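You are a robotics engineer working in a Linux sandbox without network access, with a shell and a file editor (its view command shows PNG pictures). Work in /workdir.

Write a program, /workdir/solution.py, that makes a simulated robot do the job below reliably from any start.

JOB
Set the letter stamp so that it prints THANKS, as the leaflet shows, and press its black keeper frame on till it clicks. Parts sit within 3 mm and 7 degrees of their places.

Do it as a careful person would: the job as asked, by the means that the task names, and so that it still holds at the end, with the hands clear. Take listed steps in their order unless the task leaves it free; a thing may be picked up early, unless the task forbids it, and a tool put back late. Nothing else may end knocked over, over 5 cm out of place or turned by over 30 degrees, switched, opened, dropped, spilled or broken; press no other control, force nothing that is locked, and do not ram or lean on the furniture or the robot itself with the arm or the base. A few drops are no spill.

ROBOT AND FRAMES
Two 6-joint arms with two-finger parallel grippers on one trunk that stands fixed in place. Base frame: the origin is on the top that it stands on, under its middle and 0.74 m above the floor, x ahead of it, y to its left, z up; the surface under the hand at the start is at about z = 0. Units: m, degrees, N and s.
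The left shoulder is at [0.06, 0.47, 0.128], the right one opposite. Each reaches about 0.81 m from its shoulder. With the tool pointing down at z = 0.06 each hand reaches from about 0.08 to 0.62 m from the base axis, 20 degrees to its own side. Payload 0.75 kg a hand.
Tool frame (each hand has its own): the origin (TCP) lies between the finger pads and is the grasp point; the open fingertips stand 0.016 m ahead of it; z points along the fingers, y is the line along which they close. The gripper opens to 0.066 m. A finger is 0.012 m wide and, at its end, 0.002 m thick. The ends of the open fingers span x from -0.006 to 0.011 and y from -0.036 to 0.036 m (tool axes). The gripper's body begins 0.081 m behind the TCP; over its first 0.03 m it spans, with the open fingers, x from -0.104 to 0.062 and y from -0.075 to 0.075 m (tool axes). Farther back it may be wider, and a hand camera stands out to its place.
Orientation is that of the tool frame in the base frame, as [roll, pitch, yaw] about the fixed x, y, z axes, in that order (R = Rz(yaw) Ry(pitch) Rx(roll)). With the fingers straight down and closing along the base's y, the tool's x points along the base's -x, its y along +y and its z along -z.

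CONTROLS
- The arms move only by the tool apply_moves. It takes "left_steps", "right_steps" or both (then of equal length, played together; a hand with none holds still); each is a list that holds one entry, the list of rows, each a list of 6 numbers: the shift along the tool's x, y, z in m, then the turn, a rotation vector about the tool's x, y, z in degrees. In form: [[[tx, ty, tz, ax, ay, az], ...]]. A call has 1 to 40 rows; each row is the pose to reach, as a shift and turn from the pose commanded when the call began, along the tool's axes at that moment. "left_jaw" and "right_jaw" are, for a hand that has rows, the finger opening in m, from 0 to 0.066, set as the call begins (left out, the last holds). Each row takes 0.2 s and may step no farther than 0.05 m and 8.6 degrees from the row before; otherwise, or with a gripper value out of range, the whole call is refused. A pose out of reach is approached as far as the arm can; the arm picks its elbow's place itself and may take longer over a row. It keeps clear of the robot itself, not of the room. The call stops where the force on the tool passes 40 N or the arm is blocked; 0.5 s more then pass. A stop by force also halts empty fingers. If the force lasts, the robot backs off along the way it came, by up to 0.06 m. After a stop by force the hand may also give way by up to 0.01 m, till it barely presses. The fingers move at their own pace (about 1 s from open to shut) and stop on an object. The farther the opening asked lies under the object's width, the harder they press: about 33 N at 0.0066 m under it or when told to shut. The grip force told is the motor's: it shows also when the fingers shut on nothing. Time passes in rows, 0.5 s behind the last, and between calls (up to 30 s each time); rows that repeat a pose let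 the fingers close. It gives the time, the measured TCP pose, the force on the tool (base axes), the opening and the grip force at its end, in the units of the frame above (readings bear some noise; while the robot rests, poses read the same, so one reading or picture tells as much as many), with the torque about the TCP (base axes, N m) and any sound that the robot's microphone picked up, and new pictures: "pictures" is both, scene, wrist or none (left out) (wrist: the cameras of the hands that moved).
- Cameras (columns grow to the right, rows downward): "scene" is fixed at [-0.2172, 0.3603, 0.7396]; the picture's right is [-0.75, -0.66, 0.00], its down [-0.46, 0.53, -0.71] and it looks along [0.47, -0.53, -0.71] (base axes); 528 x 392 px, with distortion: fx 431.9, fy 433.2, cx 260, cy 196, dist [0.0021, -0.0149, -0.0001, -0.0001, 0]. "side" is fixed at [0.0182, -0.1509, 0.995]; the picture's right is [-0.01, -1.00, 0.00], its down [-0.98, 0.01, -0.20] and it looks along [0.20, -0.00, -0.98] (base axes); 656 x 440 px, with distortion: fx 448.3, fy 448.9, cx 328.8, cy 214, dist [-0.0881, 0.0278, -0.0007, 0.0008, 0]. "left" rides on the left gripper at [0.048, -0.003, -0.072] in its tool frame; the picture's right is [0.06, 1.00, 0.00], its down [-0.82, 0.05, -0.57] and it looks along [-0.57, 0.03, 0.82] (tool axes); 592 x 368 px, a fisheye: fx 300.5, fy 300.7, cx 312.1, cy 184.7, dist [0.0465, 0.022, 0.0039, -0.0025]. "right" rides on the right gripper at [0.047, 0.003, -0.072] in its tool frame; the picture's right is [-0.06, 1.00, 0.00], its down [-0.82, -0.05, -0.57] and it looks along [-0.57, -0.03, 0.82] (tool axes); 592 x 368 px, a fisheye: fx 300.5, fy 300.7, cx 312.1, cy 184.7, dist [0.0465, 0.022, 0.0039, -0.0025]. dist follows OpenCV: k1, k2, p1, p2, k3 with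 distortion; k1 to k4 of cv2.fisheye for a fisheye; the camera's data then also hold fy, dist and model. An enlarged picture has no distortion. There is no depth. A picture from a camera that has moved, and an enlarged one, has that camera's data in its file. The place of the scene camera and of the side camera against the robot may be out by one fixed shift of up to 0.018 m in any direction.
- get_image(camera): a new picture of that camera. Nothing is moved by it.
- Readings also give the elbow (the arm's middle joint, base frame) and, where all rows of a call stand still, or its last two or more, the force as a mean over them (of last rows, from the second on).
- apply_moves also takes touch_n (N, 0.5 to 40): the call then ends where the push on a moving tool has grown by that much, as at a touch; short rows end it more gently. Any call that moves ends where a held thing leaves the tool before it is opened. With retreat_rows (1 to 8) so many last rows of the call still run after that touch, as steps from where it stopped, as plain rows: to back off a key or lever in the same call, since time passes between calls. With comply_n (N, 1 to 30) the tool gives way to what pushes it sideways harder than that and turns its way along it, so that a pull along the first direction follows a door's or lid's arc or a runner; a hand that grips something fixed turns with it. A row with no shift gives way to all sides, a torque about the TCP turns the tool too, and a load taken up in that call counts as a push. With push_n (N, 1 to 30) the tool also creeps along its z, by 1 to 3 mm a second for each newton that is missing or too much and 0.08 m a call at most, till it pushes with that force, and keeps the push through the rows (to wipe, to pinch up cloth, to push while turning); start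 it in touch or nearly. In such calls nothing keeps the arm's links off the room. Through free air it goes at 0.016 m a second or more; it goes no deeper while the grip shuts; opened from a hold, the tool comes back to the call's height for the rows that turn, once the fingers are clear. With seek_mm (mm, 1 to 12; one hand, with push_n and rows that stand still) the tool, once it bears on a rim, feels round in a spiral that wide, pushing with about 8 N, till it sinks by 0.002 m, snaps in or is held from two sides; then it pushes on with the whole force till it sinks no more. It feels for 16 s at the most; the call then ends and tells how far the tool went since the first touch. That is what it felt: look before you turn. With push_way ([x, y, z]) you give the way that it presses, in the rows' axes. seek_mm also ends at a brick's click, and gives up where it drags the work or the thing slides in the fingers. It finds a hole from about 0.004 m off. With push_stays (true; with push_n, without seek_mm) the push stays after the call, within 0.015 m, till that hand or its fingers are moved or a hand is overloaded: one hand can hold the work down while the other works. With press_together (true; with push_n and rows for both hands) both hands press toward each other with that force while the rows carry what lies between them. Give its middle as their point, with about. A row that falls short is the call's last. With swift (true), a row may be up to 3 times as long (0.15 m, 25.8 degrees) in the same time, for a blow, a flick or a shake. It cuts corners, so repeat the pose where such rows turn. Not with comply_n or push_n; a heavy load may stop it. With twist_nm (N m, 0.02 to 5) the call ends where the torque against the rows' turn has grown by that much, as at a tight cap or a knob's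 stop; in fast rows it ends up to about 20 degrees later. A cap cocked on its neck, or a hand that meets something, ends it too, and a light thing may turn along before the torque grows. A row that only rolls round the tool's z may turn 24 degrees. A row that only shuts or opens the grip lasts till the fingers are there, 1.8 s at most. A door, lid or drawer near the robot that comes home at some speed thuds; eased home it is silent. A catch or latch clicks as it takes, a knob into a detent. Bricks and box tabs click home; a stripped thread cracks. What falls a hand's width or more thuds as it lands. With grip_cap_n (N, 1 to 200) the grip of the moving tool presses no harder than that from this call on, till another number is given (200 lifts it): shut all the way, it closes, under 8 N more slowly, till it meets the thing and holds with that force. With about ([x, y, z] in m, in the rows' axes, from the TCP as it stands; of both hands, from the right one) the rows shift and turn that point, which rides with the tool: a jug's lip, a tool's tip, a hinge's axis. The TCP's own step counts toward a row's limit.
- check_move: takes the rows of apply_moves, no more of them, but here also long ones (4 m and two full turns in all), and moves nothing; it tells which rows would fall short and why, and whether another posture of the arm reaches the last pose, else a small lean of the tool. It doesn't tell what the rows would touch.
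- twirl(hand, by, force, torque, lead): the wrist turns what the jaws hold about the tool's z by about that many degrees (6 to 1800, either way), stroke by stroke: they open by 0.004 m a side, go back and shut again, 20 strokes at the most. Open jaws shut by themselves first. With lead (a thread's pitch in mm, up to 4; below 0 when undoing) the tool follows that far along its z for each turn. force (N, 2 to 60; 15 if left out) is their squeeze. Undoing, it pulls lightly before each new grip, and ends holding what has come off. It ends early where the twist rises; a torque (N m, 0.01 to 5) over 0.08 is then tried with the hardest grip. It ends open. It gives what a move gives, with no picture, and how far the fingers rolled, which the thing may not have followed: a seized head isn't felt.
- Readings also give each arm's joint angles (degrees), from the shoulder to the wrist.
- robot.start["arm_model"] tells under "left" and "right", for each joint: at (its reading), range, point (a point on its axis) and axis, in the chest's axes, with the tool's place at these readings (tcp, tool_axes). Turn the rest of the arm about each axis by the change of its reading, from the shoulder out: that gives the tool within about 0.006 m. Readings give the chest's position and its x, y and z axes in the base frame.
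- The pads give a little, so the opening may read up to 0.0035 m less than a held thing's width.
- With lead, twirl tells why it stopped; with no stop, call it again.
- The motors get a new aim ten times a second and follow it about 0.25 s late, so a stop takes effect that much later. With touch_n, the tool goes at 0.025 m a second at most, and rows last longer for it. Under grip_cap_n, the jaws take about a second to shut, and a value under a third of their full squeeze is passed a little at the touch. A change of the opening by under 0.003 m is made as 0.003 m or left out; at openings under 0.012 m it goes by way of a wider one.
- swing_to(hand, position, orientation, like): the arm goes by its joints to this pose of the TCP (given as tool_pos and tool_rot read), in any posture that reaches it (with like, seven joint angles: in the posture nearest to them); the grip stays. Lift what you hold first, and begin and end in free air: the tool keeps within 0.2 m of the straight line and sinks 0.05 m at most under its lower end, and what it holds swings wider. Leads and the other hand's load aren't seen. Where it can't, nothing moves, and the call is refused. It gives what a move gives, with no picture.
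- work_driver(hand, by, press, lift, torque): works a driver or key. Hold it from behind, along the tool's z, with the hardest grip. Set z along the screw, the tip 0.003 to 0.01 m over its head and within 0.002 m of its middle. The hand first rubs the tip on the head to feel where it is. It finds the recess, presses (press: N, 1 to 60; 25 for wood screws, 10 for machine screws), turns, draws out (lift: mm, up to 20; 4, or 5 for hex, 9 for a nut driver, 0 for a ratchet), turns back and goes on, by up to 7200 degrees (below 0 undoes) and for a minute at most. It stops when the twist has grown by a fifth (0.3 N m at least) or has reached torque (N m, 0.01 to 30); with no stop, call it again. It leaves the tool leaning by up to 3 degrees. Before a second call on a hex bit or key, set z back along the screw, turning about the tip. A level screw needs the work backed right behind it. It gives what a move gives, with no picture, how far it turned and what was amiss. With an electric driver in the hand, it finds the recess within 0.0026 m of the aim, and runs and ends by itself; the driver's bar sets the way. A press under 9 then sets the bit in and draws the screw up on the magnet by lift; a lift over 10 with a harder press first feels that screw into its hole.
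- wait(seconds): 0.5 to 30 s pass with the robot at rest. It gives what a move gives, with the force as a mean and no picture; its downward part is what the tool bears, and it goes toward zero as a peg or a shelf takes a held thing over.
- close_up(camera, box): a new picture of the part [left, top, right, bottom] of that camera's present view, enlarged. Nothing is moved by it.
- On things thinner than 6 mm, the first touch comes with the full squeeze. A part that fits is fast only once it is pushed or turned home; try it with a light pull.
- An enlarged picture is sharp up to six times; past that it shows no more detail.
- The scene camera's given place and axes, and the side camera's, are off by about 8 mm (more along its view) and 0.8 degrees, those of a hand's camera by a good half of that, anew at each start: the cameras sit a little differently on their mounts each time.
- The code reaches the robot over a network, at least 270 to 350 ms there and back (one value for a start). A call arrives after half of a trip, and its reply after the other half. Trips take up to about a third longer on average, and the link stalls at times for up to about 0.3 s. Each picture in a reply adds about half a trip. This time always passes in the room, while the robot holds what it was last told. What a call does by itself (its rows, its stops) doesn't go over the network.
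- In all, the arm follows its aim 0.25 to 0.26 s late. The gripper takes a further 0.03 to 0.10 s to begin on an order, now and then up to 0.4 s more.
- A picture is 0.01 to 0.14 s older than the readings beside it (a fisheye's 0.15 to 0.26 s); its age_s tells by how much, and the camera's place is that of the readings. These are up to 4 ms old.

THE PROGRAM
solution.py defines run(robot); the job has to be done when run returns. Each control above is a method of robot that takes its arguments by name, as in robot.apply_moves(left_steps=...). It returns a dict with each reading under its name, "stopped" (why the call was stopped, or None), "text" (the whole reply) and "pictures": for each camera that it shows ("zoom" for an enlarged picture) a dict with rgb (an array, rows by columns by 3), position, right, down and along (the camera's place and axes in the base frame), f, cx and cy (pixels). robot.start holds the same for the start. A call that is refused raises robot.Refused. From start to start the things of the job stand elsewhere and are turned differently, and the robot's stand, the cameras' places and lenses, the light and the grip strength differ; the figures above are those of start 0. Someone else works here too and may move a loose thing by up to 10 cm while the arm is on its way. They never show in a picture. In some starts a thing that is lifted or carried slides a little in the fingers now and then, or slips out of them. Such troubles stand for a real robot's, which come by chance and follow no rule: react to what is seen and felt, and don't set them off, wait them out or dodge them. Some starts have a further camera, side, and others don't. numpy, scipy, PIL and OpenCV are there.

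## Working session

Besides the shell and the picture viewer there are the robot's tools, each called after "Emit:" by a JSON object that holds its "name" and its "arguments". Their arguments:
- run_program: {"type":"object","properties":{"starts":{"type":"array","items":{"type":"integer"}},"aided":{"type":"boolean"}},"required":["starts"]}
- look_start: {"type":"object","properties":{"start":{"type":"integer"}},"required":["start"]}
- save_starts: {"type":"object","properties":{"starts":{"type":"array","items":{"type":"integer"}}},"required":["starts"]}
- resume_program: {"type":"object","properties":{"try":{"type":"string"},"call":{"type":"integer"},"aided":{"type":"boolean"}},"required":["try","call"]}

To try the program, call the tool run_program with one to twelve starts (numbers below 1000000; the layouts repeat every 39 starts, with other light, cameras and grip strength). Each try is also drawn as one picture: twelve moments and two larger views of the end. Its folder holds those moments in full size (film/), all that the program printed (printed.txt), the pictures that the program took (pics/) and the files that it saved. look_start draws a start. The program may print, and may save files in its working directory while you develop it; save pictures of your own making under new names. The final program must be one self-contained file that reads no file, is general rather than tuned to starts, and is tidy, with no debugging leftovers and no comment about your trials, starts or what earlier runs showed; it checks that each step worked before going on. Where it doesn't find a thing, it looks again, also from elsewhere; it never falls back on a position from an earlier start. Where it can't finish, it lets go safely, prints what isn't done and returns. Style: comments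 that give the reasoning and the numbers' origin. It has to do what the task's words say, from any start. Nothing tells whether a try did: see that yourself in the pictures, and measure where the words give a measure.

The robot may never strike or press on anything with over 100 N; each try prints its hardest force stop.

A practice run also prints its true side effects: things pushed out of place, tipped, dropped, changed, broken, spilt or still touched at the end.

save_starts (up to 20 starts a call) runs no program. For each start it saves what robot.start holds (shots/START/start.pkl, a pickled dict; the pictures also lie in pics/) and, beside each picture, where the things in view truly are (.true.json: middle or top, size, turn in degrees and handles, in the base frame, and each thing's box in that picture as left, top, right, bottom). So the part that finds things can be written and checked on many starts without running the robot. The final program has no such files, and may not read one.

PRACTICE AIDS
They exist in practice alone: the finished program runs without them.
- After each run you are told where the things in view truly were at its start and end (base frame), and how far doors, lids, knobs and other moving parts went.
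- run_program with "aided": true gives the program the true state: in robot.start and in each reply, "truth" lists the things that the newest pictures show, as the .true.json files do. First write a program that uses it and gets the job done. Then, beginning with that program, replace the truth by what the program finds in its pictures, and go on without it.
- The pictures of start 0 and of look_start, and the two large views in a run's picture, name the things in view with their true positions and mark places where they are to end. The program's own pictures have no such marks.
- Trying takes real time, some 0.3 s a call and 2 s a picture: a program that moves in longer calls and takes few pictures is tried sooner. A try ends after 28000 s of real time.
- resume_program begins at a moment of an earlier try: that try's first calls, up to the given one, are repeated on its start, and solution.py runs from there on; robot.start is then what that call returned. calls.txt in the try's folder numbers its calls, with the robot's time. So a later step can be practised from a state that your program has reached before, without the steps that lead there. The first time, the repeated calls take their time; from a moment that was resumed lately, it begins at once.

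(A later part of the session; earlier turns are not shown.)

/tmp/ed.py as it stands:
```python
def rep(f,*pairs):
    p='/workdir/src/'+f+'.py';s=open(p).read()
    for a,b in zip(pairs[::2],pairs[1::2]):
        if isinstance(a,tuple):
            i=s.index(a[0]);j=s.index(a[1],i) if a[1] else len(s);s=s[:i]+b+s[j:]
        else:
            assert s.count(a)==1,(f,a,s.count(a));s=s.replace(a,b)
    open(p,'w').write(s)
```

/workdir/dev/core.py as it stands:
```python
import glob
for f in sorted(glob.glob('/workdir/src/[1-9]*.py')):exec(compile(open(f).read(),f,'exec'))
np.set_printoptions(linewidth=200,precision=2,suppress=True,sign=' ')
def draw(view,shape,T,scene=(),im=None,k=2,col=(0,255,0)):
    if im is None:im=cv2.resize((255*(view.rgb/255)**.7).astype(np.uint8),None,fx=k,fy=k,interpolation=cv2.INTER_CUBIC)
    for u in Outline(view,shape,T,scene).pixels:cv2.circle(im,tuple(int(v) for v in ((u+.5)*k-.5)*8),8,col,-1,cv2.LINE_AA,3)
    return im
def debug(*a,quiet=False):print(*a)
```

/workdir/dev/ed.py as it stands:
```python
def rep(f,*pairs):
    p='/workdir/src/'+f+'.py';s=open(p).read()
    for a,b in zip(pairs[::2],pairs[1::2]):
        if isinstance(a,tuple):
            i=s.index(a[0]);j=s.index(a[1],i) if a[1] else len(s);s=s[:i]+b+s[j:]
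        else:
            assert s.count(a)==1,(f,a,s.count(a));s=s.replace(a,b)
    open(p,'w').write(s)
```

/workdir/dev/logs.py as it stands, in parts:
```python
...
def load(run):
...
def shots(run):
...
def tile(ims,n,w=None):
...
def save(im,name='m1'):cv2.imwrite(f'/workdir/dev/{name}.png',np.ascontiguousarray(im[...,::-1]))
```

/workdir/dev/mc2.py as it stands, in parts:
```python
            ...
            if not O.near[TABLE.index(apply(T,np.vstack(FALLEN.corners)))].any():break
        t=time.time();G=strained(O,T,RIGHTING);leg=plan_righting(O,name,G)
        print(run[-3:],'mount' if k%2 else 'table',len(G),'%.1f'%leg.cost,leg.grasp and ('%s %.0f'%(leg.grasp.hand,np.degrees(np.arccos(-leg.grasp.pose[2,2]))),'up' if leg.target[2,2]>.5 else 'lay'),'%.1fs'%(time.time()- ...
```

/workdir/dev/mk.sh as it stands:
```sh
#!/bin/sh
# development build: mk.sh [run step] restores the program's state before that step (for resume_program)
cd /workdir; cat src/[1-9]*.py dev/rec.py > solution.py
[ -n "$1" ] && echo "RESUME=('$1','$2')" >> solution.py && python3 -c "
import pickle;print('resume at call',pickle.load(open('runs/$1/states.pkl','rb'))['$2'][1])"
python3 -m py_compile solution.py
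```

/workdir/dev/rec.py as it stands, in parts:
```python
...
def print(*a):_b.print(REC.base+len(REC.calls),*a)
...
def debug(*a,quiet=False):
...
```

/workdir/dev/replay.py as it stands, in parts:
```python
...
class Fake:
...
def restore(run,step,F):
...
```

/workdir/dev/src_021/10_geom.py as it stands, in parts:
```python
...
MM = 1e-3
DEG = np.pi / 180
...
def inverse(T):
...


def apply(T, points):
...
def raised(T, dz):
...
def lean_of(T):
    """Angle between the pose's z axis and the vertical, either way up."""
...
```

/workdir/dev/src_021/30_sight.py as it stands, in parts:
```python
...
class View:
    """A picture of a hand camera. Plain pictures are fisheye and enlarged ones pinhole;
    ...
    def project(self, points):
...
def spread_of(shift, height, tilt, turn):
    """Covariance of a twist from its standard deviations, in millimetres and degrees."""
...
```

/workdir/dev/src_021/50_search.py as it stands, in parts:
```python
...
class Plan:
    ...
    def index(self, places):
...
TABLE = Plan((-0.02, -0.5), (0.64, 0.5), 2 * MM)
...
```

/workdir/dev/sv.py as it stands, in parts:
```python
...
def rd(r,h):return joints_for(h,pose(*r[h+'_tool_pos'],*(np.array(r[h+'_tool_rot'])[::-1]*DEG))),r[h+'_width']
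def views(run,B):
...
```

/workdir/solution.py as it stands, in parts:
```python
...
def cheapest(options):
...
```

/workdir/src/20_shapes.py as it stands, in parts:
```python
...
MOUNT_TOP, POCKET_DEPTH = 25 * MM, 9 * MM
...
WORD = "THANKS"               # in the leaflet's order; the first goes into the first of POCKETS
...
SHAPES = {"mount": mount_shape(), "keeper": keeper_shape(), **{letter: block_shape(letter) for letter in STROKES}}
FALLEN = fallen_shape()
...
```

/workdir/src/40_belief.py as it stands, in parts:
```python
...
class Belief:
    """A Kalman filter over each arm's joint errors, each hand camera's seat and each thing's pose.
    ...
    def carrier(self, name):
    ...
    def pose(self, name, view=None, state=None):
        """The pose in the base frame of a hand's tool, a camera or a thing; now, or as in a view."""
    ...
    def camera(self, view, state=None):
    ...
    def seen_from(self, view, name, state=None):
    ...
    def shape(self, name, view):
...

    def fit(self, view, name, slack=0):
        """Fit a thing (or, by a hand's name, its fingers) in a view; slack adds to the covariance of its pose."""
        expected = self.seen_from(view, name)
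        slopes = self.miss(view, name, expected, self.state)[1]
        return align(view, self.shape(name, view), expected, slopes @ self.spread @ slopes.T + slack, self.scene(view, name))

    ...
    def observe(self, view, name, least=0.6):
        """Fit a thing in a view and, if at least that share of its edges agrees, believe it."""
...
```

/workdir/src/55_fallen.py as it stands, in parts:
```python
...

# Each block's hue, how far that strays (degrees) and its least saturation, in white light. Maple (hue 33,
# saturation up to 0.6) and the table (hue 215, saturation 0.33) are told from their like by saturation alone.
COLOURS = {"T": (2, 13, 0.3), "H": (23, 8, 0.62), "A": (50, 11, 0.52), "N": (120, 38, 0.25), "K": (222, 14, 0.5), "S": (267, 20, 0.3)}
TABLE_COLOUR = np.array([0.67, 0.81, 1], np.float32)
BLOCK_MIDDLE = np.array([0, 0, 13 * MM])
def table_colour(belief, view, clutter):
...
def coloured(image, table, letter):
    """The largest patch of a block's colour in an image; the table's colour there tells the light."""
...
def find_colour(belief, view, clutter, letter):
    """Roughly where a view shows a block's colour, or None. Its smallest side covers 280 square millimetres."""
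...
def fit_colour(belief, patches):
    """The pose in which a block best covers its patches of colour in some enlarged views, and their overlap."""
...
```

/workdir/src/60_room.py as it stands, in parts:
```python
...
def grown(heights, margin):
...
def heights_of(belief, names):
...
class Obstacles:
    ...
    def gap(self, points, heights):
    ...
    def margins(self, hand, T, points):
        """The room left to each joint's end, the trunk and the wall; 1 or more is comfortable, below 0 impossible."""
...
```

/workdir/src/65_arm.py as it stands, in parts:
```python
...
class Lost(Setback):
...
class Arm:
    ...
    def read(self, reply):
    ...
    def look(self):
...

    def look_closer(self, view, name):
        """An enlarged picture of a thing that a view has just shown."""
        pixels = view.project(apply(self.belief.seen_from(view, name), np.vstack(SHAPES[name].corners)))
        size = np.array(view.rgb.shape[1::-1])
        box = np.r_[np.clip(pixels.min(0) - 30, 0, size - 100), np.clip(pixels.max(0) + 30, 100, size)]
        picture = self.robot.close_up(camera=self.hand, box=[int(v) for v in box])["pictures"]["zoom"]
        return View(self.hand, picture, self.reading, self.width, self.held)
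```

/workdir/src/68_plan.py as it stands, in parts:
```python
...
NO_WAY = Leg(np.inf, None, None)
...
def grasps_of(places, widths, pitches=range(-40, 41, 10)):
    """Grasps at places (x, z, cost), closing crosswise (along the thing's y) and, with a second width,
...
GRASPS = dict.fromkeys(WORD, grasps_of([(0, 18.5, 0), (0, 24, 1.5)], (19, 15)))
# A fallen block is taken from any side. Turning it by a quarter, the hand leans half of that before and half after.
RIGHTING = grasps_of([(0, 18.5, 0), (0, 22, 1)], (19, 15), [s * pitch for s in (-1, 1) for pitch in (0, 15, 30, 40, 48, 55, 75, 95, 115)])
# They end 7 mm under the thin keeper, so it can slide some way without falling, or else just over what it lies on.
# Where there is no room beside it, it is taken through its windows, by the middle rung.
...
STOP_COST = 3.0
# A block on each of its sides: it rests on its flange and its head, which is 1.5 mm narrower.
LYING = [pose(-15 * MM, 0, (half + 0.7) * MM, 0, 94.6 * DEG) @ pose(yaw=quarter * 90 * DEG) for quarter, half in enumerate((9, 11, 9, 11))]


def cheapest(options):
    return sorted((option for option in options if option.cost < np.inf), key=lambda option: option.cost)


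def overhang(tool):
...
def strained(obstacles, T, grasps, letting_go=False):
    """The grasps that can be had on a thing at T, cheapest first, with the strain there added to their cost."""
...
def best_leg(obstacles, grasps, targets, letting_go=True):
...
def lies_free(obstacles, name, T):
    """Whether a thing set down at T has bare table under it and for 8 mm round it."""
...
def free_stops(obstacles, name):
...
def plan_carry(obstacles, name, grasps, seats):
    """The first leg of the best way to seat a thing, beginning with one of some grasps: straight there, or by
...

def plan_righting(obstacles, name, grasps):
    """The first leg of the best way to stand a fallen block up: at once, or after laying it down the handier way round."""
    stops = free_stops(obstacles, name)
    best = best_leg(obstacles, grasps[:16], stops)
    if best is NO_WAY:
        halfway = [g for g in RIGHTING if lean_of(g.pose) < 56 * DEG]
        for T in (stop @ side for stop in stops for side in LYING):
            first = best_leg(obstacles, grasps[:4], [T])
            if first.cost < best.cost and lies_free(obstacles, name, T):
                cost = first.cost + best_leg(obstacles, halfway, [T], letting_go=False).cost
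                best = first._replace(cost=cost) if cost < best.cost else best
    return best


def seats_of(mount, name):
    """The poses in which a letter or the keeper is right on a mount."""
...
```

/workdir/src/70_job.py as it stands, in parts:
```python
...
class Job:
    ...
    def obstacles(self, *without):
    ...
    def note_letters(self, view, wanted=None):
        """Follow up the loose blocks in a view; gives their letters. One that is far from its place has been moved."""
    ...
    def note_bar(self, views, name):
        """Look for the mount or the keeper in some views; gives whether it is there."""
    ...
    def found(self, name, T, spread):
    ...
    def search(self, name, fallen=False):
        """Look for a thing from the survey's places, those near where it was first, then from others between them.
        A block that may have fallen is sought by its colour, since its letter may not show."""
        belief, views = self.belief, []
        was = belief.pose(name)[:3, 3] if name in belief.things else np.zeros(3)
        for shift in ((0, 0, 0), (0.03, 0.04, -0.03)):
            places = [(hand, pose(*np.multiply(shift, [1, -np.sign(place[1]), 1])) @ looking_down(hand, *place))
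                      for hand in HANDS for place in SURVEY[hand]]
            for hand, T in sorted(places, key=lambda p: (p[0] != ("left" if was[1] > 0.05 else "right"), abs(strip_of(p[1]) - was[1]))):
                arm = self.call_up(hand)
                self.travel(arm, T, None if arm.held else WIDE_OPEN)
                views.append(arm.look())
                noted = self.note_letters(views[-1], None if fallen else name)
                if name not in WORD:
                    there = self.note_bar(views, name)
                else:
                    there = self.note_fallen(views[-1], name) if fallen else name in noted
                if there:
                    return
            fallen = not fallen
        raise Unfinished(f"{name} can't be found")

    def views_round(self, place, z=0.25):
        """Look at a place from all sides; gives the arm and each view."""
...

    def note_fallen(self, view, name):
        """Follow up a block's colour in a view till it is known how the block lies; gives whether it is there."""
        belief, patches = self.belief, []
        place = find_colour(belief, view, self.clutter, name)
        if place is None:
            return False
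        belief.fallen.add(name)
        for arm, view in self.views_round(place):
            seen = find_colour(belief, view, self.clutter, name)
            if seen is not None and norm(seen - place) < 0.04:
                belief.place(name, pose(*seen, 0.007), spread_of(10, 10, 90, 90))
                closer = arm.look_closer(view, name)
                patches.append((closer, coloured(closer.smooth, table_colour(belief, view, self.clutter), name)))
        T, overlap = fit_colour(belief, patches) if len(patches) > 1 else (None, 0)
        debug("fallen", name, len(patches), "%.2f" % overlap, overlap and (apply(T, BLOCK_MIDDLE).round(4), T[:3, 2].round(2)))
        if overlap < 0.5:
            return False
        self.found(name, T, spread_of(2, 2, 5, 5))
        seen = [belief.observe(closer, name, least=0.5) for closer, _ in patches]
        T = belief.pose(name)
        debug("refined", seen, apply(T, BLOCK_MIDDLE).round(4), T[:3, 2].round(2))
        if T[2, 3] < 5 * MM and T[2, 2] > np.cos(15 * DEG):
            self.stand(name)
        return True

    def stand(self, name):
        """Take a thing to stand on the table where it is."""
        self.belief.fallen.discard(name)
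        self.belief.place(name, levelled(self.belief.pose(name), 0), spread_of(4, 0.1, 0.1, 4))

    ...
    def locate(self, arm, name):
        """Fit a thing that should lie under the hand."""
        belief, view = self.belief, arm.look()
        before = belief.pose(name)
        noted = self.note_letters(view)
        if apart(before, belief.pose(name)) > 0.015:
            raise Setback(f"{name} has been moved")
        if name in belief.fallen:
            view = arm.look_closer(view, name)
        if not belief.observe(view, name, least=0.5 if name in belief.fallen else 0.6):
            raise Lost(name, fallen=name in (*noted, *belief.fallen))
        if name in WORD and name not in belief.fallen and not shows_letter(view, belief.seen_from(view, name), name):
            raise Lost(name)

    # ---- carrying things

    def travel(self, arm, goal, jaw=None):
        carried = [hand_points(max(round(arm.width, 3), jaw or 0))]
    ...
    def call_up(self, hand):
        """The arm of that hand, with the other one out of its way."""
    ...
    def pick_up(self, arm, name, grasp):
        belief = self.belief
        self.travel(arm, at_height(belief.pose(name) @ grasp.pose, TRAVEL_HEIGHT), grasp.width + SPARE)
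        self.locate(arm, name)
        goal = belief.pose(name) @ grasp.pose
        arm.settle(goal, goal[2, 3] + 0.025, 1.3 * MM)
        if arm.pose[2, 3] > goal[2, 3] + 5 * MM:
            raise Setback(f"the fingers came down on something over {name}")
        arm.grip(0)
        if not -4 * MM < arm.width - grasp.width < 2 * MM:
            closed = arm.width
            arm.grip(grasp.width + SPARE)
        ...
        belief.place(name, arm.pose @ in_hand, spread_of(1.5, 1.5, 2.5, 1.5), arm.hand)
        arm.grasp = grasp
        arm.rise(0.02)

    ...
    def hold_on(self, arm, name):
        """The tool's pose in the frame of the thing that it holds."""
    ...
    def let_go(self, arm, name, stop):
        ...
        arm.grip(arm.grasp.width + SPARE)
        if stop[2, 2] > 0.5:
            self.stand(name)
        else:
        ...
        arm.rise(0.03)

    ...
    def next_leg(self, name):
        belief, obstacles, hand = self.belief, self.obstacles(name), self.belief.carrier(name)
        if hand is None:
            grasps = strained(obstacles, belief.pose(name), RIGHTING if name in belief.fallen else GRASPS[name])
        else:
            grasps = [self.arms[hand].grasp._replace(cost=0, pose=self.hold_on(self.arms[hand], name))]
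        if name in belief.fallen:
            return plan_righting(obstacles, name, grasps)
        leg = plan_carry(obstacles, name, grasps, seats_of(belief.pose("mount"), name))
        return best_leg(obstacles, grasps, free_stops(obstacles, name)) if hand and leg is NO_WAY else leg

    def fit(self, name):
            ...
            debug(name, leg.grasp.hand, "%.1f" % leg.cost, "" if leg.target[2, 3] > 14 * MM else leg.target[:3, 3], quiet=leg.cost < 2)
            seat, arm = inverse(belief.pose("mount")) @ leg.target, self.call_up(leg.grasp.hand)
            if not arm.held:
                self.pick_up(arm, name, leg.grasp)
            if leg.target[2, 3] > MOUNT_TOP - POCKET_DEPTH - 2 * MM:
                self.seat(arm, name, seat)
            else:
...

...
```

```bash
cd /workdir && python3 - <<'E'
import sys;sys.path.insert(0,'dev')
from ed import rep
rep('68_plan',('    stops = free_stops(obstacles, name)\n    best = best_leg(obstacles, grasps[:16]','def seats_of('),'''    def halfway(grasps):
        return [grasp for grasp in grasps if grasp.pose[2, 2] < -np.cos(MOST_LEAN)]
    stops = free_stops(obstacles, name)
    best = best_leg(obstacles, halfway(grasps), stops)
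    for T in [stop @ side for stop in stops for side in LYING] if best is NO_WAY else []:
        first = best_leg(obstacles, grasps[:4], [T])
        if first.cost < best.cost and lies_free(obstacles, name, T):
            cost = first.cost + best_leg(obstacles, halfway(RIGHTING), [T], letting_go=False).cost
            best = first._replace(cost=cost) if cost < best.cost else best
    return best


''')
rep('60_room','''        if margins.min() < 0 or self.gap(points, self.near) < 0.5 * MM:''','''        if margins.min() < 0 or self.gap(points, self.near) < 0.5 * MM or lean_of(T) > MOST_LEAN:''',
'''TRAVEL_HEIGHT = 0.09 ''','''MOST_LEAN = 57 * DEG      # of the tool: its camera then still clears the table by a centimetre
TRAVEL_HEIGHT = 0.09 ''')
E
cd dev; python3 mc2.py 0 | awk '{printf "%s | ", $0} NR%3==0{print ""}'
```

```text
145 table 21 12.4 ('right 55', 'up') 0.1s | 145 mount 28 11.8 ('left 55', 'up') 0.1s | 145 table 16 13.4 ('right 55', 'up') 0.1s | 
145 mount 30 11.5 ('left 55', 'up') 0.1s | 145 table 20 10.5 ('left 95', 'lay') 1.7s | 145 mount 24 11.9 ('right 55', 'up') 0.1s | 
146 table 32 11.4 ('right 55', 'up') 0.2s | 146 mount 24 11.2 ('right 48', 'up') 0.2s | 146 table 18 11.4 ('right 55', 'up') 0.2s | 
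146 mount 18 11.2 ('right 48', 'up') 0.2s | 146 table 20 10.5 ('right 95', 'lay') 2.8s | 146 mount 15 11.4 ('right 40', 'up') 0.2s | 
151 table 12 10.5 ('right 95', 'lay') 1.6s | 151 mount 14 10.5 ('right 95', 'lay') 2.0s | 151 table 14 10.5 ('right 95', 'lay') 1.8s | 
151 mount 12 10.5 ('right 95', 'lay') 1.9s | 151 table 16 10.5 ('right 95', 'lay') 1.8s | 151 mount 22 11.2 ('right 48', 'up') 0.1s | 
154 table 0 inf None 0.0s | 154 mount 34 11.4 ('left 55', 'up') 0.2s | 154 table 0 inf None 0.0s | 
154 mount 38 11.4 ('left 55', 'up') 0.2s | 154 table 7 11.6 ('left 95', 'lay') 1.5s | 154 mount 31 11.2 ('left 48', 'up') 0.2s | 
127 table 16 11.3 ('right 40', 'up') 0.1s | 127 mount 20 10.5 ('left 95', 'lay') 1.9s | 127 table 28 11.4 ('right 55', 'up') 0.1s | 
127 mount 30 11.9 ('left 55', 'up') 0.1s | 127 table 6 11.6 ('right 95', 'lay') 1.9s | 127 mount 24 11.4 ('right 55', 'up') 0.1s | 
133 table 18 10.6 ('right 95', 'lay') 2.4s | 133 mount 16 11.4 ('left 55', 'up') 0.2s | 133 table 18 10.5 ('right 95', 'lay') 2.6s | 
133 mount 22 11.2 ('left 48', 'up') 0.2s | 133 table 18 11.4 ('right 55', 'up') 0.1s | 133 mount 36 11.3 ('left 40', 'up') 0.3s | 
```

```bash
cd /workdir && sh dev/mk.sh && echo "DROPS=dict.fromkeys('THANKS',(8,45))" >> solution.py
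```

```text
(no output)
```

Emit:
{"name": "run_program", "arguments": {"starts": [145,146,151,154]}}

```text
start 145: the program ran to its end; ended at 418 s after 180 calls; force stops 0; side effects: none; picture: runs/025_start145/film.png
truly, at the start (base frame, m): maple stamp mount middle [0.221, -0.036, 0.016], turned 49.0 degrees; red letter block middle [0.321, 0.063, 0.015], turned -65.0 degrees; orange letter block middle [0.43, -0.138, 0.015], turned -139.0 degrees; yellow letter block middle [0.346, 0.113, 0.015], turned 169.0 degrees; green letter block middle [0.347, -0.203, 0.015], turned -153.0 degrees; blue letter block middle [0.417, 0.045, 0.015], turned -7.0 degrees; purple letter block middle [0.171, -0.162, 0.015], turned -79.0 degrees; black keeper frame middle [0.36, -0.06, 0.015], turned -90.0 degrees; treats chalkboard middle [0.375, 0.37, 0.072], turned -90.0 degrees; terrazzo sign foot middle [0.28, 0.54, 0.016], turned -90.0 degrees; white ball finial middle [0.245, 0.38, 0.011], turned -90.0 degrees; leaflet middle [0.594, 0.63, 0.133], turned -90.0 degrees; grooved post middle [0.317, 0.725, 0.08], turned 0.0 degrees; white ball finial middle [0.245, 0.322, 0.011], turned -90.0 degrees; grooved post middle [0.253, 0.725, 0.08], turned 0.0 degrees; teal letter block middle [0.303, -0.2, 0.015], turned -90.0 degrees
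truly, at the end (base frame, m): maple stamp mount middle [0.223, -0.035, 0.016], turned 49.0 degrees; red letter block middle [0.187, -0.077, 0.031], turned -131.0 degrees; orange letter block middle [0.295, -0.107, 0.008], turned 29.0 degrees; yellow letter block middle [0.346, 0.113, 0.015], turned 169.0 degrees; green letter block middle [0.347, -0.203, 0.015], turned -153.0 degrees; blue letter block middle [0.417, 0.045, 0.015], turned -7.0 degrees; purple letter block middle [0.171, -0.162, 0.015], turned -79.0 degrees; black keeper frame middle [0.361, -0.06, 0.015], turned -90.0 degrees; treats chalkboard middle [0.375, 0.37, 0.072], turned -90.0 degrees; white ball finial middle [0.245, 0.38, 0.011], turned -90.0 degrees; white ball finial middle [0.245, 0.322, 0.011], turned -90.0 degrees; terrazzo sign foot middle [0.28, 0.54, 0.016], turned -90.0 degrees; teal letter block middle [0.303, -0.2, 0.015], turned -90.0 degrees; pink letter block middle [0.303, 0.14, 0.015], turned -90.0 degrees; grooved post middle [0.317, 0.725, 0.08], turned 0.0 degrees; grooved post middle [0.253, 0.725, 0.08], turned 0.0 degrees
38 DROP T [ 0.185 -0.076  0.053]
40 T: the held thing left the tool
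64 fallen T 6 0.93 (array([ 0.1919, -0.0568,  0.0337]), array([ 0.97,  0.21, -0.08]))
64 refined [np.True_, np.True_, np.True_, np.True_, np.True_, np.True_] [ 0.1932 -0.0554  0.0319] [ 0.97  0.22 -0.09]
64 T right 10.5 [ 0.1393934 -0.0106066  0.0097   ]
75 hold 0.67 7
75 slide [ 2.9 -0.1 -0.6 -1.2 -4.4 -0.1]
75 T: T has slid in the fingers
76 T right 6.5 [ 0.1393934 -0.0106066  0.0097   ]
79 hold 0.62 1
83 T left 11.4 [0.15 0.1  0.  ]
131 DROP H [ 0.328 -0.082  0.062]
133 H: the held thing left the tool
154 fallen H 2 0.81 (array([ 0.3003, -0.0982,  0.0045]), array([-0.82, -0.49, -0.29]))
154 refined [np.True_, np.True_] [ 0.3006 -0.0977  0.0058] [-0.81 -0.47 -0.34]
178 Stopped, as there is no way to bring H to its place. Not done: H, A, N, K, S, keeper, click.

start 146: the program ran to its end; ended at 291 s after 118 calls; force stops 0; side effects: none; picture: runs/025_start146/film.png
truly, at the start (base frame, m): maple stamp mount middle [0.168, -0.256, 0.016], turned -24.0 degrees; red letter block middle [0.224, 0.013, 0.015], turned -174.0 degrees; orange letter block middle [0.38, -0.19, 0.015], turned -8.0 degrees; yellow letter block middle [0.3, -0.072, 0.015], turned -171.0 degrees; green letter block middle [0.475, -0.037, 0.015], turned 83.0 degrees; blue letter block middle [0.165, -0.043, 0.015], turned 101.0 degrees; purple letter block middle [0.23, -0.057, 0.015], turned -168.0 degrees; black keeper frame middle [0.36, -0.06, 0.015], turned -90.0 degrees; treats chalkboard middle [0.375, 0.37, 0.072], turned -90.0 degrees; terrazzo sign foot middle [0.28, 0.54, 0.016], turned -90.0 degrees; white ball finial middle [0.245, 0.38, 0.011], turned -90.0 degrees; leaflet middle [0.594, 0.63, 0.133], turned -90.0 degrees; teal letter block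 middle [0.303, -0.2, 0.015], turned -90.0 degrees; grooved post middle [0.317, 0.725, 0.08], turned 0.0 degrees; white ball finial middle [0.245, 0.322, 0.011], turned -90.0 degrees; grooved post middle [0.253, 0.725, 0.08], turned 0.0 degrees
truly, at the end (base frame, m): maple stamp mount middle [0.168, -0.256, 0.016], turned -24.0 degrees; red letter block middle [0.239, -0.226, 0.015], turned 21.0 degrees; orange letter block middle [0.38, -0.19, 0.015], turned -8.0 degrees; yellow letter block middle [0.3, -0.072, 0.015], turned -171.0 degrees; green letter block middle [0.475, -0.037, 0.015], turned 83.0 degrees; blue letter block middle [0.165, -0.043, 0.015], turned 101.0 degrees; purple letter block middle [0.23, -0.057, 0.015], turned -168.0 degrees; black keeper frame middle [0.36, -0.06, 0.015], turned -90.0 degrees; treats chalkboard middle [0.375, 0.37, 0.072], turned -90.0 degrees; white ball finial middle [0.245, 0.38, 0.011], turned -90.0 degrees; white ball finial middle [0.245, 0.322, 0.011], turned -90.0 degrees; terrazzo sign foot middle [0.28, 0.54, 0.016], turned -90.0 degrees; teal letter block middle [0.303, -0.2, 0.015], turned -90.0 degrees; pink letter block middle [0.303, 0.14, 0.015], turned -90.0 degrees; grooved post middle [0.317, 0.725, 0.08], turned 0.0 degrees; grooved post middle [0.253, 0.725, 0.08], turned 0.0 degrees
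34 DROP T [ 0.237 -0.222  0.063]
36 T: the held thing left the tool
63 fallen T 0 0.00 0
75 fallen T 0 0.00 0
87 fallen T 0 0.00 0
116 Stopped, as T can't be found. Not done: T, H, A, N, K, S, keeper, click.

start 151: the program ran to its end; ended at 322 s after 138 calls; force stops 0; side effects: none; picture: runs/025_start151/film.png
truly, at the start (base frame, m): maple stamp mount middle [0.103, -0.108, 0.016], turned -99.0 degrees; red letter block middle [0.226, -0.129, 0.015], turned 131.0 degrees; orange letter block middle [0.233, -0.063, 0.015], turned 158.0 degrees; yellow letter block middle [0.287, 0.025, 0.015], turned 137.0 degrees; green letter block middle [0.269, -0.359, 0.015], turned 88.0 degrees; blue letter block middle [0.107, -0.322, 0.015], turned -159.0 degrees; purple letter block middle [0.308, 0.084, 0.015], turned -156.0 degrees; black keeper frame middle [0.31, -0.11, 0.015], turned -90.0 degrees; treats chalkboard middle [0.325, 0.32, 0.072], turned -90.0 degrees; leaflet middle [0.544, 0.58, 0.133], turned -90.0 degrees; terrazzo sign foot middle [0.23, 0.49, 0.016], turned -90.0 degrees; grooved post middle [0.267, 0.675, 0.08], turned 0.0 degrees; grooved post middle [0.203, 0.675, 0.08], turned 0.0 degrees; teal letter block middle [0.253, -0.25, 0.015], turned -90.0 degrees; white ball finial middle [0.195, 0.33, 0.011], turned -90.0 degrees; white ball finial middle [0.195, 0.272, 0.011], turned -90.0 degrees
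truly, at the end (base frame, m): maple stamp mount middle [0.102, -0.109, 0.016], turned -99.0 degrees; red letter block middle [0.094, -0.163, 0.031], turned -99.0 degrees; orange letter block middle [0.1, -0.141, 0.031], turned -98.0 degrees; yellow letter block middle [0.287, 0.025, 0.015], turned 137.0 degrees; green letter block middle [0.269, -0.359, 0.015], turned 88.0 degrees; blue letter block middle [0.107, -0.322, 0.015], turned -159.0 degrees; purple letter block middle [0.308, 0.084, 0.015], turned -156.0 degrees; black keeper frame middle [0.31, -0.11, 0.015], turned -90.0 degrees; treats chalkboard middle [0.325, 0.32, 0.072], turned -90.0 degrees; white ball finial middle [0.195, 0.33, 0.011], turned -90.0 degrees; terrazzo sign foot middle [0.23, 0.49, 0.016], turned -90.0 degrees; teal letter block middle [0.253, -0.25, 0.015], turned -90.0 degrees; white ball finial middle [0.195, 0.272, 0.011], turned -90.0 degrees; grooved post middle [0.267, 0.675, 0.08], turned 0.0 degrees; grooved post middle [0.203, 0.675, 0.08], turned 0.0 degrees; leaflet middle [0.544, 0.58, 0.133], turned -90.0 degrees
35 DROP T [ 0.138 -0.149  0.061]
37 T: the held thing left the tool
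50 fallen T 2 0.95 (array([ 0.1431, -0.2242,  0.0084]), array([-0.67,  0.73,  0.14]))
50 refined [np.True_, np.True_] [ 0.1434 -0.2237  0.0075] [-0.67  0.74 -0.01]
50 T right 10.9 [ 0.15 -0.16  0.  ]
97 DROP H [ 0.101 -0.147  0.039]
99 H: the held thing left the tool
116 fallen H 4 0.87 (array([ 0.1002, -0.1409,  0.0293]), array([ 0.9 , -0.19,  0.4 ]))
116 refined [np.True_, np.True_, np.True_, np.True_] [ 0.1018 -0.1428  0.0299] [ 0.89 -0.13  0.43]
136 Stopped, as there is no way to bring H to its place. Not done: H, A, N, K, S, keeper, click.

start 154: the program ran to its end; ended at 195 s after 81 calls; force stops 0; side effects: none; picture: runs/025_start154/film.png
truly, at the start (base frame, m): maple stamp mount middle [0.192, 0.032, 0.016], turned -162.0 degrees; red letter block middle [0.333, 0.261, 0.015], turned 68.0 degrees; orange letter block middle [0.351, -0.182, 0.015], turned 107.0 degrees; yellow letter block middle [0.278, -0.094, 0.015], turned 130.0 degrees; green letter block middle [0.391, -0.244, 0.015], turned -115.0 degrees; blue letter block middle [0.249, -0.31, 0.015], turned -77.0 degrees; purple letter block middle [0.238, -0.221, 0.015], turned 78.0 degrees; black keeper frame middle [0.36, -0.06, 0.015], turned -90.0 degrees; treats chalkboard middle [0.375, 0.37, 0.072], turned -90.0 degrees; terrazzo sign foot middle [0.28, 0.54, 0.016], turned -90.0 degrees; white ball finial middle [0.245, 0.38, 0.011], turned -90.0 degrees; leaflet middle [0.594, 0.63, 0.133], turned -90.0 degrees; teal letter block middle [0.303, -0.2, 0.015], turned -90.0 degrees; grooved post middle [0.317, 0.725, 0.08], turned 0.0 degrees; white ball finial middle [0.245, 0.322, 0.011], turned -90.0 degrees; grooved post middle [0.253, 0.725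, 0.08], turned 0.0 degrees
truly, at the end (base frame, m): maple stamp mount middle [0.192, 0.032, 0.016], turned -162.0 degrees; red letter block middle [0.291, 0.036, 0.008], turned -89.0 degrees; orange letter block middle [0.351, -0.182, 0.015], turned 107.0 degrees; yellow letter block middle [0.278, -0.094, 0.015], turned 130.0 degrees; green letter block middle [0.391, -0.244, 0.015], turned -115.0 degrees; blue letter block middle [0.249, -0.31, 0.015], turned -77.0 degrees; purple letter block middle [0.238, -0.221, 0.015], turned 78.0 degrees; black keeper frame middle [0.36, -0.06, 0.015], turned -90.0 degrees; treats chalkboard middle [0.375, 0.37, 0.072], turned -90.0 degrees; white ball finial middle [0.245, 0.38, 0.011], turned -90.0 degrees; white ball finial middle [0.245, 0.322, 0.011], turned -90.0 degrees; terrazzo sign foot middle [0.28, 0.54, 0.016], turned -90.0 degrees; teal letter block middle [0.303, -0.2, 0.015], turned -90.0 degrees; pink letter block middle [0.303, 0.14, 0.015], turned -90.0 degrees; grooved post middle [0.317, 0.725, 0.08], turned 0.0 degrees; grooved post middle [0.253, 0.725, 0.08], turned 0.0 degrees
27 T left 2.9 
38 DROP T [0.244 0.047 0.051]
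40 T: the held thing left the tool
59 fallen T 4 0.93 (array([0.2956, 0.0329, 0.0105]), array([-0.06,  1.  , -0.07]))
59 refined [np.True_, np.True_, np.True_, False] [0.2943 0.0361 0.0082] [-0.    1.   -0.09]
79 Stopped, as there is no way to bring T to its place. Not done: T, H, A, N, K, S, keeper, click.
```

```bash
cd /workdir && cat > dev/t.py <<'E'
from replay import *
ims=[]
for run,a,b,n in (('025_start145',139,154,8),('025_start145',45,64,0),('025_start151',100,116,0)):
    S=[s for s in shots(run) if a<=s['call']<=b and (s['zoom'] or n)]
    for s in S[:n or 4]:
        im=s['pic']['rgb'];im=cv2.resize(im,None,fx=236/im.shape[0],fy=236/im.shape[0],interpolation=cv2.INTER_AREA)
        ims.append(cv2.putText(im,'%d %s'%(s['call'],s['hand']),(4,22),0,.6,(255,255,0),2))
save(tile(ims,4))
E
python3 dev/t.py
```

```text
(no output)
```

View /workdir/dev/m1.png

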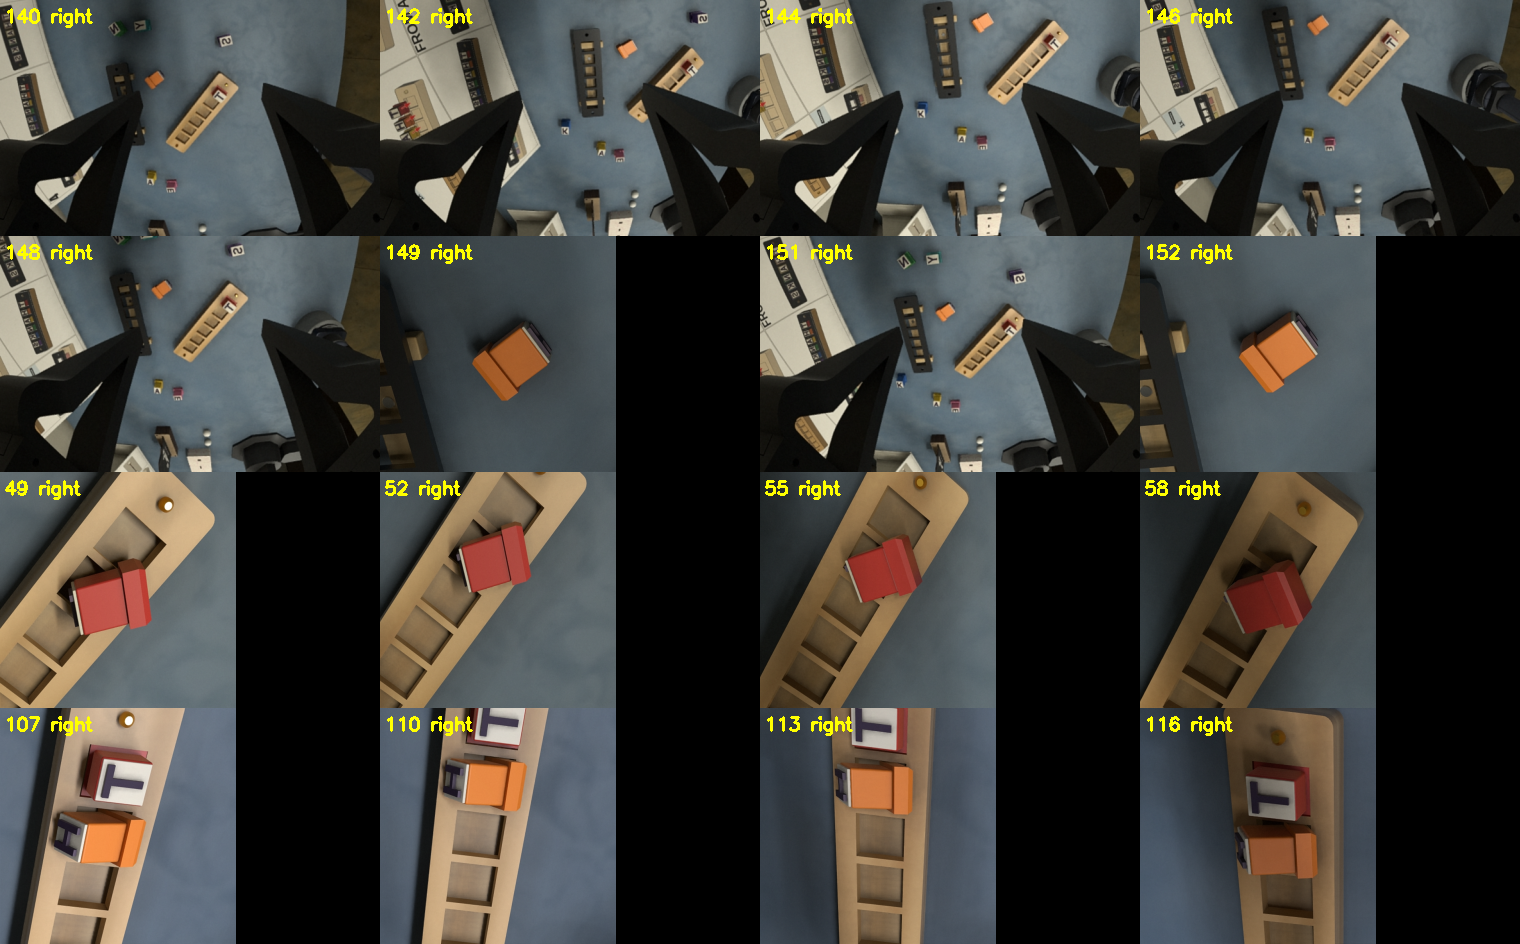

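```bash
cd /workdir && cat > dev/t.py <<'E'
from replay import *
def hsv(im,tab):return cv2.cvtColor((im/tab*TABLE_COLOUR).astype(np.float32),cv2.COLOR_RGB2HSV)
for run in sorted(glob.glob('/workdir/runs/02[015]_*'))[::2]:
    run=run.split('/')[-1]
    b,arms,rest=pickle.load(open(f'/workdir/runs/{run}/states.pkl','rb'))['T'][2]
    B=Belief();B.__dict__.update(b);C=rest['clutter'];M=[];TT=[]
    for s in shots(run)[:11]:
        v=View(s['hand'],s['pic'],*rd(s['read'],s['hand']));tab=table_colour(B,v,C)
        im,st=TABLE.look(B,v,.025);h=hsv(im,tab)
        m=(cv2.erode(heights_of(B,['mount']),np.ones((3,3)))>0)&(st>.6);M.append(h[m])
        m=(grown(np.maximum(C,heights_of(B,B.things)),.04)==0)&(st>.6);TT.append(h[m])
    M=np.vstack(M);M=M[M[:,0]<90];TT=np.vstack(TT)
    print(run[-3:],'maple hue',np.percentile(M[:,0],[1,10,50,90,99]).round(),'sat',np.percentile(M[:,1],[10,50,90,99]),'table sat',np.percentile(TT[:,1],[50,99,99.9]))
run='025_start145'
for s in shots(run):
    if 139<s['call']<154 and not s['zoom']:
        v=View(s['hand'],s['pic'],*rd(s['read'],s['hand']));tab=np.median(v.smooth[20:150,200:400].reshape(-1,3),0)
        b,arms,rest=pickle.load(open(f'/workdir/runs/{run}/states.pkl','rb'))['H'][2];B.__dict__.update(b);tab=table_colour(B,v,rest['clutter'])
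        im,st=TABLE.look(B,v,.016);r,c=TABLE.index([.298,-.1,0]);print(np.median(hsv(im,tab)[r-2:r+3,c-2:c+3].reshape(-1,3),0),np.median(im[r-2:r+3,c-2:c+3].reshape(-1,3),0))
E
python3 dev/t.py
```

```text
127 maple hue [ 28.  30.  31.  33.  34.] sat [ 0.27  0.33  0.42  0.55] table sat [ 0.33  0.37  0.38]
130 maple hue [ 26.  30.  33.  35.  36.] sat [ 0.22  0.35  0.48  0.65] table sat [ 0.33  0.38  0.39]
132 maple hue [ 28.  32.  34.  36.  39.] sat [ 0.24  0.35  0.46  0.68] table sat [ 0.33  0.38  0.39]
136 maple hue [ 26.  29.  33.  34.  35.] sat [ 0.2   0.33  0.45  0.7 ] table sat [ 0.33  0.37  0.38]
138 maple hue [ 28.  30.  32.  33.  34.] sat [ 0.27  0.34  0.42  0.57] table sat [ 0.33  0.37  0.38]
140 maple hue [ 25.  29.  32.  34.  35.] sat [ 0.2   0.29  0.46  0.66] table sat [ 0.33  0.38  0.39]
130 maple hue [ 26.  30.  33.  35.  36.] sat [ 0.22  0.35  0.48  0.65] table sat [ 0.33  0.38  0.39]
145 maple hue [ 29.  31.  34.  35.  36.] sat [ 0.25  0.36  0.47  0.62] table sat [ 0.33  0.37  0.38]
148 maple hue [ 27.  31.  33.  34.  36.] sat [ 0.23  0.35  0.45  0.6 ] table sat [ 0.33  0.38  0.39]
150 maple hue [ 28.  31.  33.  34.  35.] sat [ 0.27  0.36  0.46  0.71] table sat [ 0.33  0.37  0.38]
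154 maple hue [ 28.  31.  33.  34.  35.] sat [ 0.26  0.33  0.45  0.7 ] table sat [ 0.33  0.37  0.38]
145 maple hue [ 29.  31.  34.  35.  36.] sat [ 0.25  0.36  0.47  0.62] table sat [ 0.33  0.37  0.38]
151 maple hue [ 28.  30.  33.  34.  35.] sat [ 0.22  0.34  0.5   0.69] table sat [ 0.33  0.37  0.38]
[ 24.72   0.69   1.27] [ 170.29   95.41   41.84]
[ 21.94   0.46   1.67] [ 234.17  156.82  102.09]
[ 21.58   0.46   1.68] [ 249.87  166.12  108.28]
[ 23.93   0.6    1.53] [ 208.29  126.12   68.3 ]
[ 24.62   0.67   1.4 ] [ 199.2   114.23   53.25]
[ 24.8    0.61   1.58] [ 231.29  141.57   73.15]
```

```bash
cd /workdir && python3 - <<'E'
import sys;sys.path.insert(0,'dev')
from ed import rep
rep('55_fallen',('# Each block','TABLE_COLOUR ='),'''# Each block's hue, how far that strays (degrees) and its least saturation under glare, all in white light.
# Maple lies between orange and yellow, at hues of 28 to 38; the blue table's saturation stays under 0.39.
COLOURS = {"T": (0, 12, 0.3), "H": (20.5, 7.5, 0.42), "A": (51, 11, 0.35), "N": (120, 38, 0.25), "K": (222, 14, 0.44), "S": (267, 20, 0.3)}
''')
rep('65_arm',('    def look_closer',None),'''    def look_closer(self, view, name):
        """An enlarged picture of a thing that a view has just shown."""
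        pixels = view.project(apply(self.belief.seen_from(view, name), np.vstack(SHAPES[name].corners)))
        size = np.array(view.rgb.shape[1::-1])
        box = np.r_[np.clip(pixels.min(0) - 30, 0, size - 100), np.clip(pixels.max(0) + 30, 100, size)]
        picture = self.robot.close_up(camera=self.hand, box=[int(v) for v in box])["pictures"]["zoom"]
        return View(self.hand, picture, self.reading, self.width, self.held)
''')
rep('68_plan',('# A fallen block is taken','# They end 7 mm'),'''# Turning a fallen block by a quarter, the hand leans about half of that before and half after.
RIGHTING = [grasp._replace(cost=grasp.cost + back, pose=grasp.pose @ pose(z=-3 * back * MM)) for back in (0, 1)
            for grasp in grasps_of([(0, 18.5, 0), (0, 22, 1)], (19, 15), (-55, -48, -40, -30, -15, 0, 15, 30, 40, 48, 55))]
''',
('# A block on each of its sides','\n\n\ndef cheapest'),'',
('def plan_righting','def seats_of('),'''def over_ground(T):
    """The level frame under the lowest point of a fallen block, with x toward its head."""
    corners = apply(T, np.vstack(FALLEN.corners))
    return pose(*apply(T, BLOCK_MIDDLE)[:2], corners[:, 2].min(), np.arctan2(T[1, 2], T[0, 2]))


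def plan_righting(obstacles, name, T, held=None):
    """The first leg of the best way to stand up the block at T: at once, or else after taking it from above,
    by its sides or its ends, and laying it down with more room and the handier way round."""
    stops, lying = free_stops(obstacles, name), inverse(over_ground(T)) @ T
    best = best_leg(obstacles, held or strained(obstacles, T, RIGHTING)[:16], stops)
    if best is not NO_WAY:
        return best
    size = np.ptp(apply(lying, np.vstack(FALLEN.corners)), axis=0) / MM
    above = grasps_of([(0, size[2] / 2 + rise, rise / 2) for rise in (0, 3, 6)], (size[1], size[0] + 2), (-20, 0, 20))
    grasps = held or strained(obstacles, T, [g._replace(pose=inverse(lying) @ g.pose) for g in above])[:6]
    for target in (stop @ lying for stop in stops):
        first = best_leg(obstacles, grasps, [target])
        if first.cost < best.cost and lies_free(obstacles, name, target):
            cost = first.cost + min(20, best_leg(obstacles, RIGHTING[:88], [target], letting_go=False).cost)
            best = first._replace(cost=cost) if cost < best.cost else best
    return best


''')
rep('70_job',('    def note_fallen','    def stand('),'''    def note_fallen(self, view, name, place=None):
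        """Follow up a block's colour in a view till it is known how the block lies; gives whether it is there."""
        belief, patches = self.belief, []
        place = find_colour(belief, view, self.clutter, name) if place is None else place
        if place is None:
            return False
        belief.fallen.add(name)
        belief.place(name, pose(*place), spread_of(10, 10, 90, 90))
        for arm, view in self.views_round(place):
            closer = arm.look_closer(view, name)
            patch = coloured(closer.smooth, table_colour(belief, view, self.clutter), name)
            if patch.sum() * (belief.camera(view)[2, 3] / closer.lens["f"] / MM) ** 2 > 100:
                patches.append((closer, patch))
        T, overlap = fit_colour(belief, patches) if len(patches) > 1 else (None, 0)
        debug("fallen", name, len(patches), "%.2f" % overlap, overlap and (apply(T, BLOCK_MIDDLE).round(4), T[:3, 2].round(2)))
        if overlap < 0.4:
            belief.fallen.discard(name)
            return False
        self.found(name, T, spread_of(2, 2, 5, 5))
        seen = [belief.observe(closer, name, least=0.5) for closer, _ in patches]
        T = belief.pose(name)
        debug("refined", sum(seen), apply(T, BLOCK_MIDDLE).round(4), T[:3, 2].round(2))
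        if over_ground(T)[2, 3] < 4 * MM:      # on the table
            belief.place(name, raised(T, -over_ground(T)[2, 3]), spread_of(2, 2, 3, 3))
            if T[2, 2] > np.cos(15 * DEG):
                self.stand(name)
        return True

''',
'''                noted = self.note_letters(views[-1], None if fallen else name)
                if name not in WORD:
                    there = self.note_bar(views, name)
                else:
                    there = self.note_fallen(views[-1], name) if fallen else name in noted
''','''                there = name in self.note_letters(views[-1], None if fallen else name)
                if name not in WORD:
                    there = self.note_bar(views, name)
                elif fallen:
                    there = self.note_fallen(views[-1], name, belief.pose(name)[:2, 3] if there else None)
''',
'''        belief, views = self.belief, []
        was =''','''        belief, views = self.belief, []
        belief.fallen.discard(name)
        was =''',
'''        if not -4 * MM < arm.width - grasp.width < 2 * MM:''','''        if not -self.give(name) < arm.width - grasp.width < 2 * MM:''',
'''        arm.grasp = grasp
''','''        arm.grasp = grasp._replace(width=arm.width + MM) if name in belief.fallen else grasp
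''',
'''        if not -self.give(name) < arm.width - grasp.width < 2 * MM:''','''        least = 11 * MM if name in belief.fallen else grasp.width - 4 * MM      # a fallen block may turn as it is gripped
        if not least < arm.width < grasp.width + 2 * MM:''',
'''            raise Lost(name)
        closer = arm.look_closer(view, name)
        belief.loosen''','''            raise Lost(name)
        if name in belief.fallen:      # it is only to be set down, and is looked at anew there
            return view
        closer = arm.look_closer(view, name)
        belief.loosen''',
'''        if stop[2, 2] > 0.5:
''','''        if stop[2, 2] > 0.99:
''',
('        belief, obstacles, hand = self.belief, self.obstacles(name)','    def fit(self'),'''        belief, obstacles, hand = self.belief, self.obstacles(name), self.belief.carrier(name)
        held = hand and [self.arms[hand].grasp._replace(cost=0, pose=self.hold_on(self.arms[hand], name))]
        if name in belief.fallen:
            return plan_righting(obstacles, name, belief.pose(name), held)
        grasps = held or strained(obstacles, belief.pose(name), GRASPS[name])
        leg = plan_carry(obstacles, name, grasps, seats_of(belief.pose("mount"), name))
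        return best_leg(obstacles, held, free_stops(obstacles, name)) if held and leg is NO_WAY else leg

''',
'''            seat, arm = inverse(belief.pose("mount")) @ leg.target, self.call_up(leg.grasp.hand)
''','''            seat, arm = inverse(belief.pose("mount")) @ leg.target, self.call_up(leg.grasp.hand)
''',
'            if leg.target[2, 3] > MOUNT_TOP - POCKET_DEPTH - 2 * MM:\n','            if name not in belief.fallen and leg.target[2, 3] > 5 * MM:\n')
p='dev/mc2.py';s=open(p).read()
s=s.replace("plan_righting(O,name,G)","plan_righting(O,name,T)").replace("runs=[","LYING = [pose(-15 * MM, 0, (half + 0.7) * MM, 0, 94.6 * DEG) @ pose(yaw=quarter * 90 * DEG) for quarter, half in enumerate((9, 11, 9, 11))]\nruns=[")
open(p,'w').write(s)
E
grep -n "STOP_COST = " -A4 src/68_plan.py; cd dev; python3 mc2.py 0 | awk '{printf "%s | ", $0} NR%3==0{print ""}'; python3 - <<'E'
from replay import *
for run,key,name in (('025_start151','r99','H'),('025_start154','r40','T'),('025_start145','r133','H')):
    F=Fake(run);J=restore(run,key,F);B=J.belief
    c,z={'025_start151':([ 0.1018,-0.1428,0.0299],[0.89,-0.13,0.43]),'025_start154':([0.2943,0.0361,0.0082],[0,1,-.09]),'025_start145':([0.3006,-0.0977,0.008],[-0.85,-0.5,-0.09])}[run]
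    T=pose(*c,np.arctan2(z[1],z[0]),np.arccos(z[2]))@pose(yaw=np.pi/2)@pose(*-BLOCK_MIDDLE);B.place(name,T,spread_of(1,1,1,1))
    leg=plan_righting(J.obstacles(name),name,T);print(run,leg.cost,leg.grasp and (leg.grasp.width,(T@leg.grasp.pose)[:3,2:].T))
E
```

```text
38:STOP_COST = 3.0
39-
40-
41-
42-def cheapest(options):
145 table 9 12.2 ('right 48', 'up') 0.2s | 145 mount 16 11.8 ('left 55', 'up') 0.3s | 145 table 9 12.2 ('right 48', 'up') 0.2s | 
145 mount 15 11.5 ('left 55', 'up') 0.3s | 145 table 8 6.5 ('left 95', 'lay') 1.2s | 145 mount 8 11.9 ('right 55', 'up') 0.2s | 
146 table 24 11.4 ('right 55', 'up') 0.4s | 146 mount 24 11.2 ('right 48', 'up') 0.4s | 146 table 20 11.4 ('right 55', 'up') 0.4s | 
146 mount 20 11.2 ('right 48', 'up') 0.4s | 146 table 0 6.5 ('right 95', 'lay') 1.7s | 146 mount 16 11.4 ('right 40', 'up') 0.4s | 
151 table 3 13.4 ('right 55', 'up') 0.1s | 151 mount 0 6.5 ('right 95', 'lay') 1.2s | 151 table 6 13.2 ('right 48', 'up') 0.1s | 
151 mount 0 6.5 ('right 95', 'lay') 1.2s | 151 table 1 6.5 ('right 95', 'lay') 1.2s | 151 mount 22 11.2 ('right 48', 'up') 0.3s | 
154 table 0 6.5 ('right 95', 'lay') 1.2s | 154 mount 20 11.4 ('left 55', 'up') 0.3s | 154 table 0 8.8 ('right 94', 'lay') 1.2s | 
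154 mount 31 11.4 ('left 55', 'up') 0.3s | 154 table 0 6.5 ('left 95', 'lay') 0.8s | 154 mount 22 11.2 ('left 48', 'up') 0.3s | 
127 table 16 11.3 ('right 40', 'up') 0.3s | 127 mount 0 6.5 ('left 95', 'lay') 1.1s | 127 table 17 11.4 ('right 55', 'up') 0.3s | 
127 mount 11 11.9 ('left 55', 'up') 0.2s | 127 table 0 8.9 ('left 75', 'lay') 1.1s | 127 mount 14 11.4 ('right 55', 'up') 0.3s | 
133 table 0 7.5 ('right 95', 'lay') 1.3s | 133 mount 16 11.4 ('left 55', 'up') 0.4s | 133 table 0 6.5 ('right 95', 'lay') 1.5s | 
133 mount 20 11.2 ('left 48', 'up') 0.4s | 133 table 12 11.4 ('right 55', 'up') 0.3s | 133 mount 32 11.3 ('left 40', 'up') 0.4s | 
025_start151 1.9079830440220225 (np.float64(0.0350666628496818), array([[ 0.  ,  0.  , -1.  ],
       [ 0.1 , -0.14,  0.04]]))
025_start154 6.5809845352766185 (np.float64(0.03079002184141391), array([[ 0.  ,  0.  , -1.  ],
       [ 0.3 ,  0.04,  0.02]]))
025_start145 6.5809845352766185 (np.float64(0.018000000000000002), array([[-0.  , -0.  , -1.  ],
       [ 0.3 , -0.1 ,  0.02]]))
```

```bash
cd /workdir && python3 - <<'E'
import sys;sys.path.insert(0,'dev')
from ed import rep
rep('68_plan',('    for target in (stop @ lying','def seats_of('),'''    legs = cheapest(best_leg(obstacles, grasps, [stop @ lying]) for stop in stops if lies_free(obstacles, name, stop @ lying))
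    return min(legs[:48], key=lambda leg: leg.cost + best_leg(obstacles, RIGHTING, [leg.target], False).cost, default=NO_WAY)


''','STOP_COST = 3.0\n\n','STOP_COST = 3.0\n')
E
sh dev/mk.sh && echo "DROPS=dict.fromkeys('THANKS',(8,45))" >> solution.py
```

```text
(no output)
```

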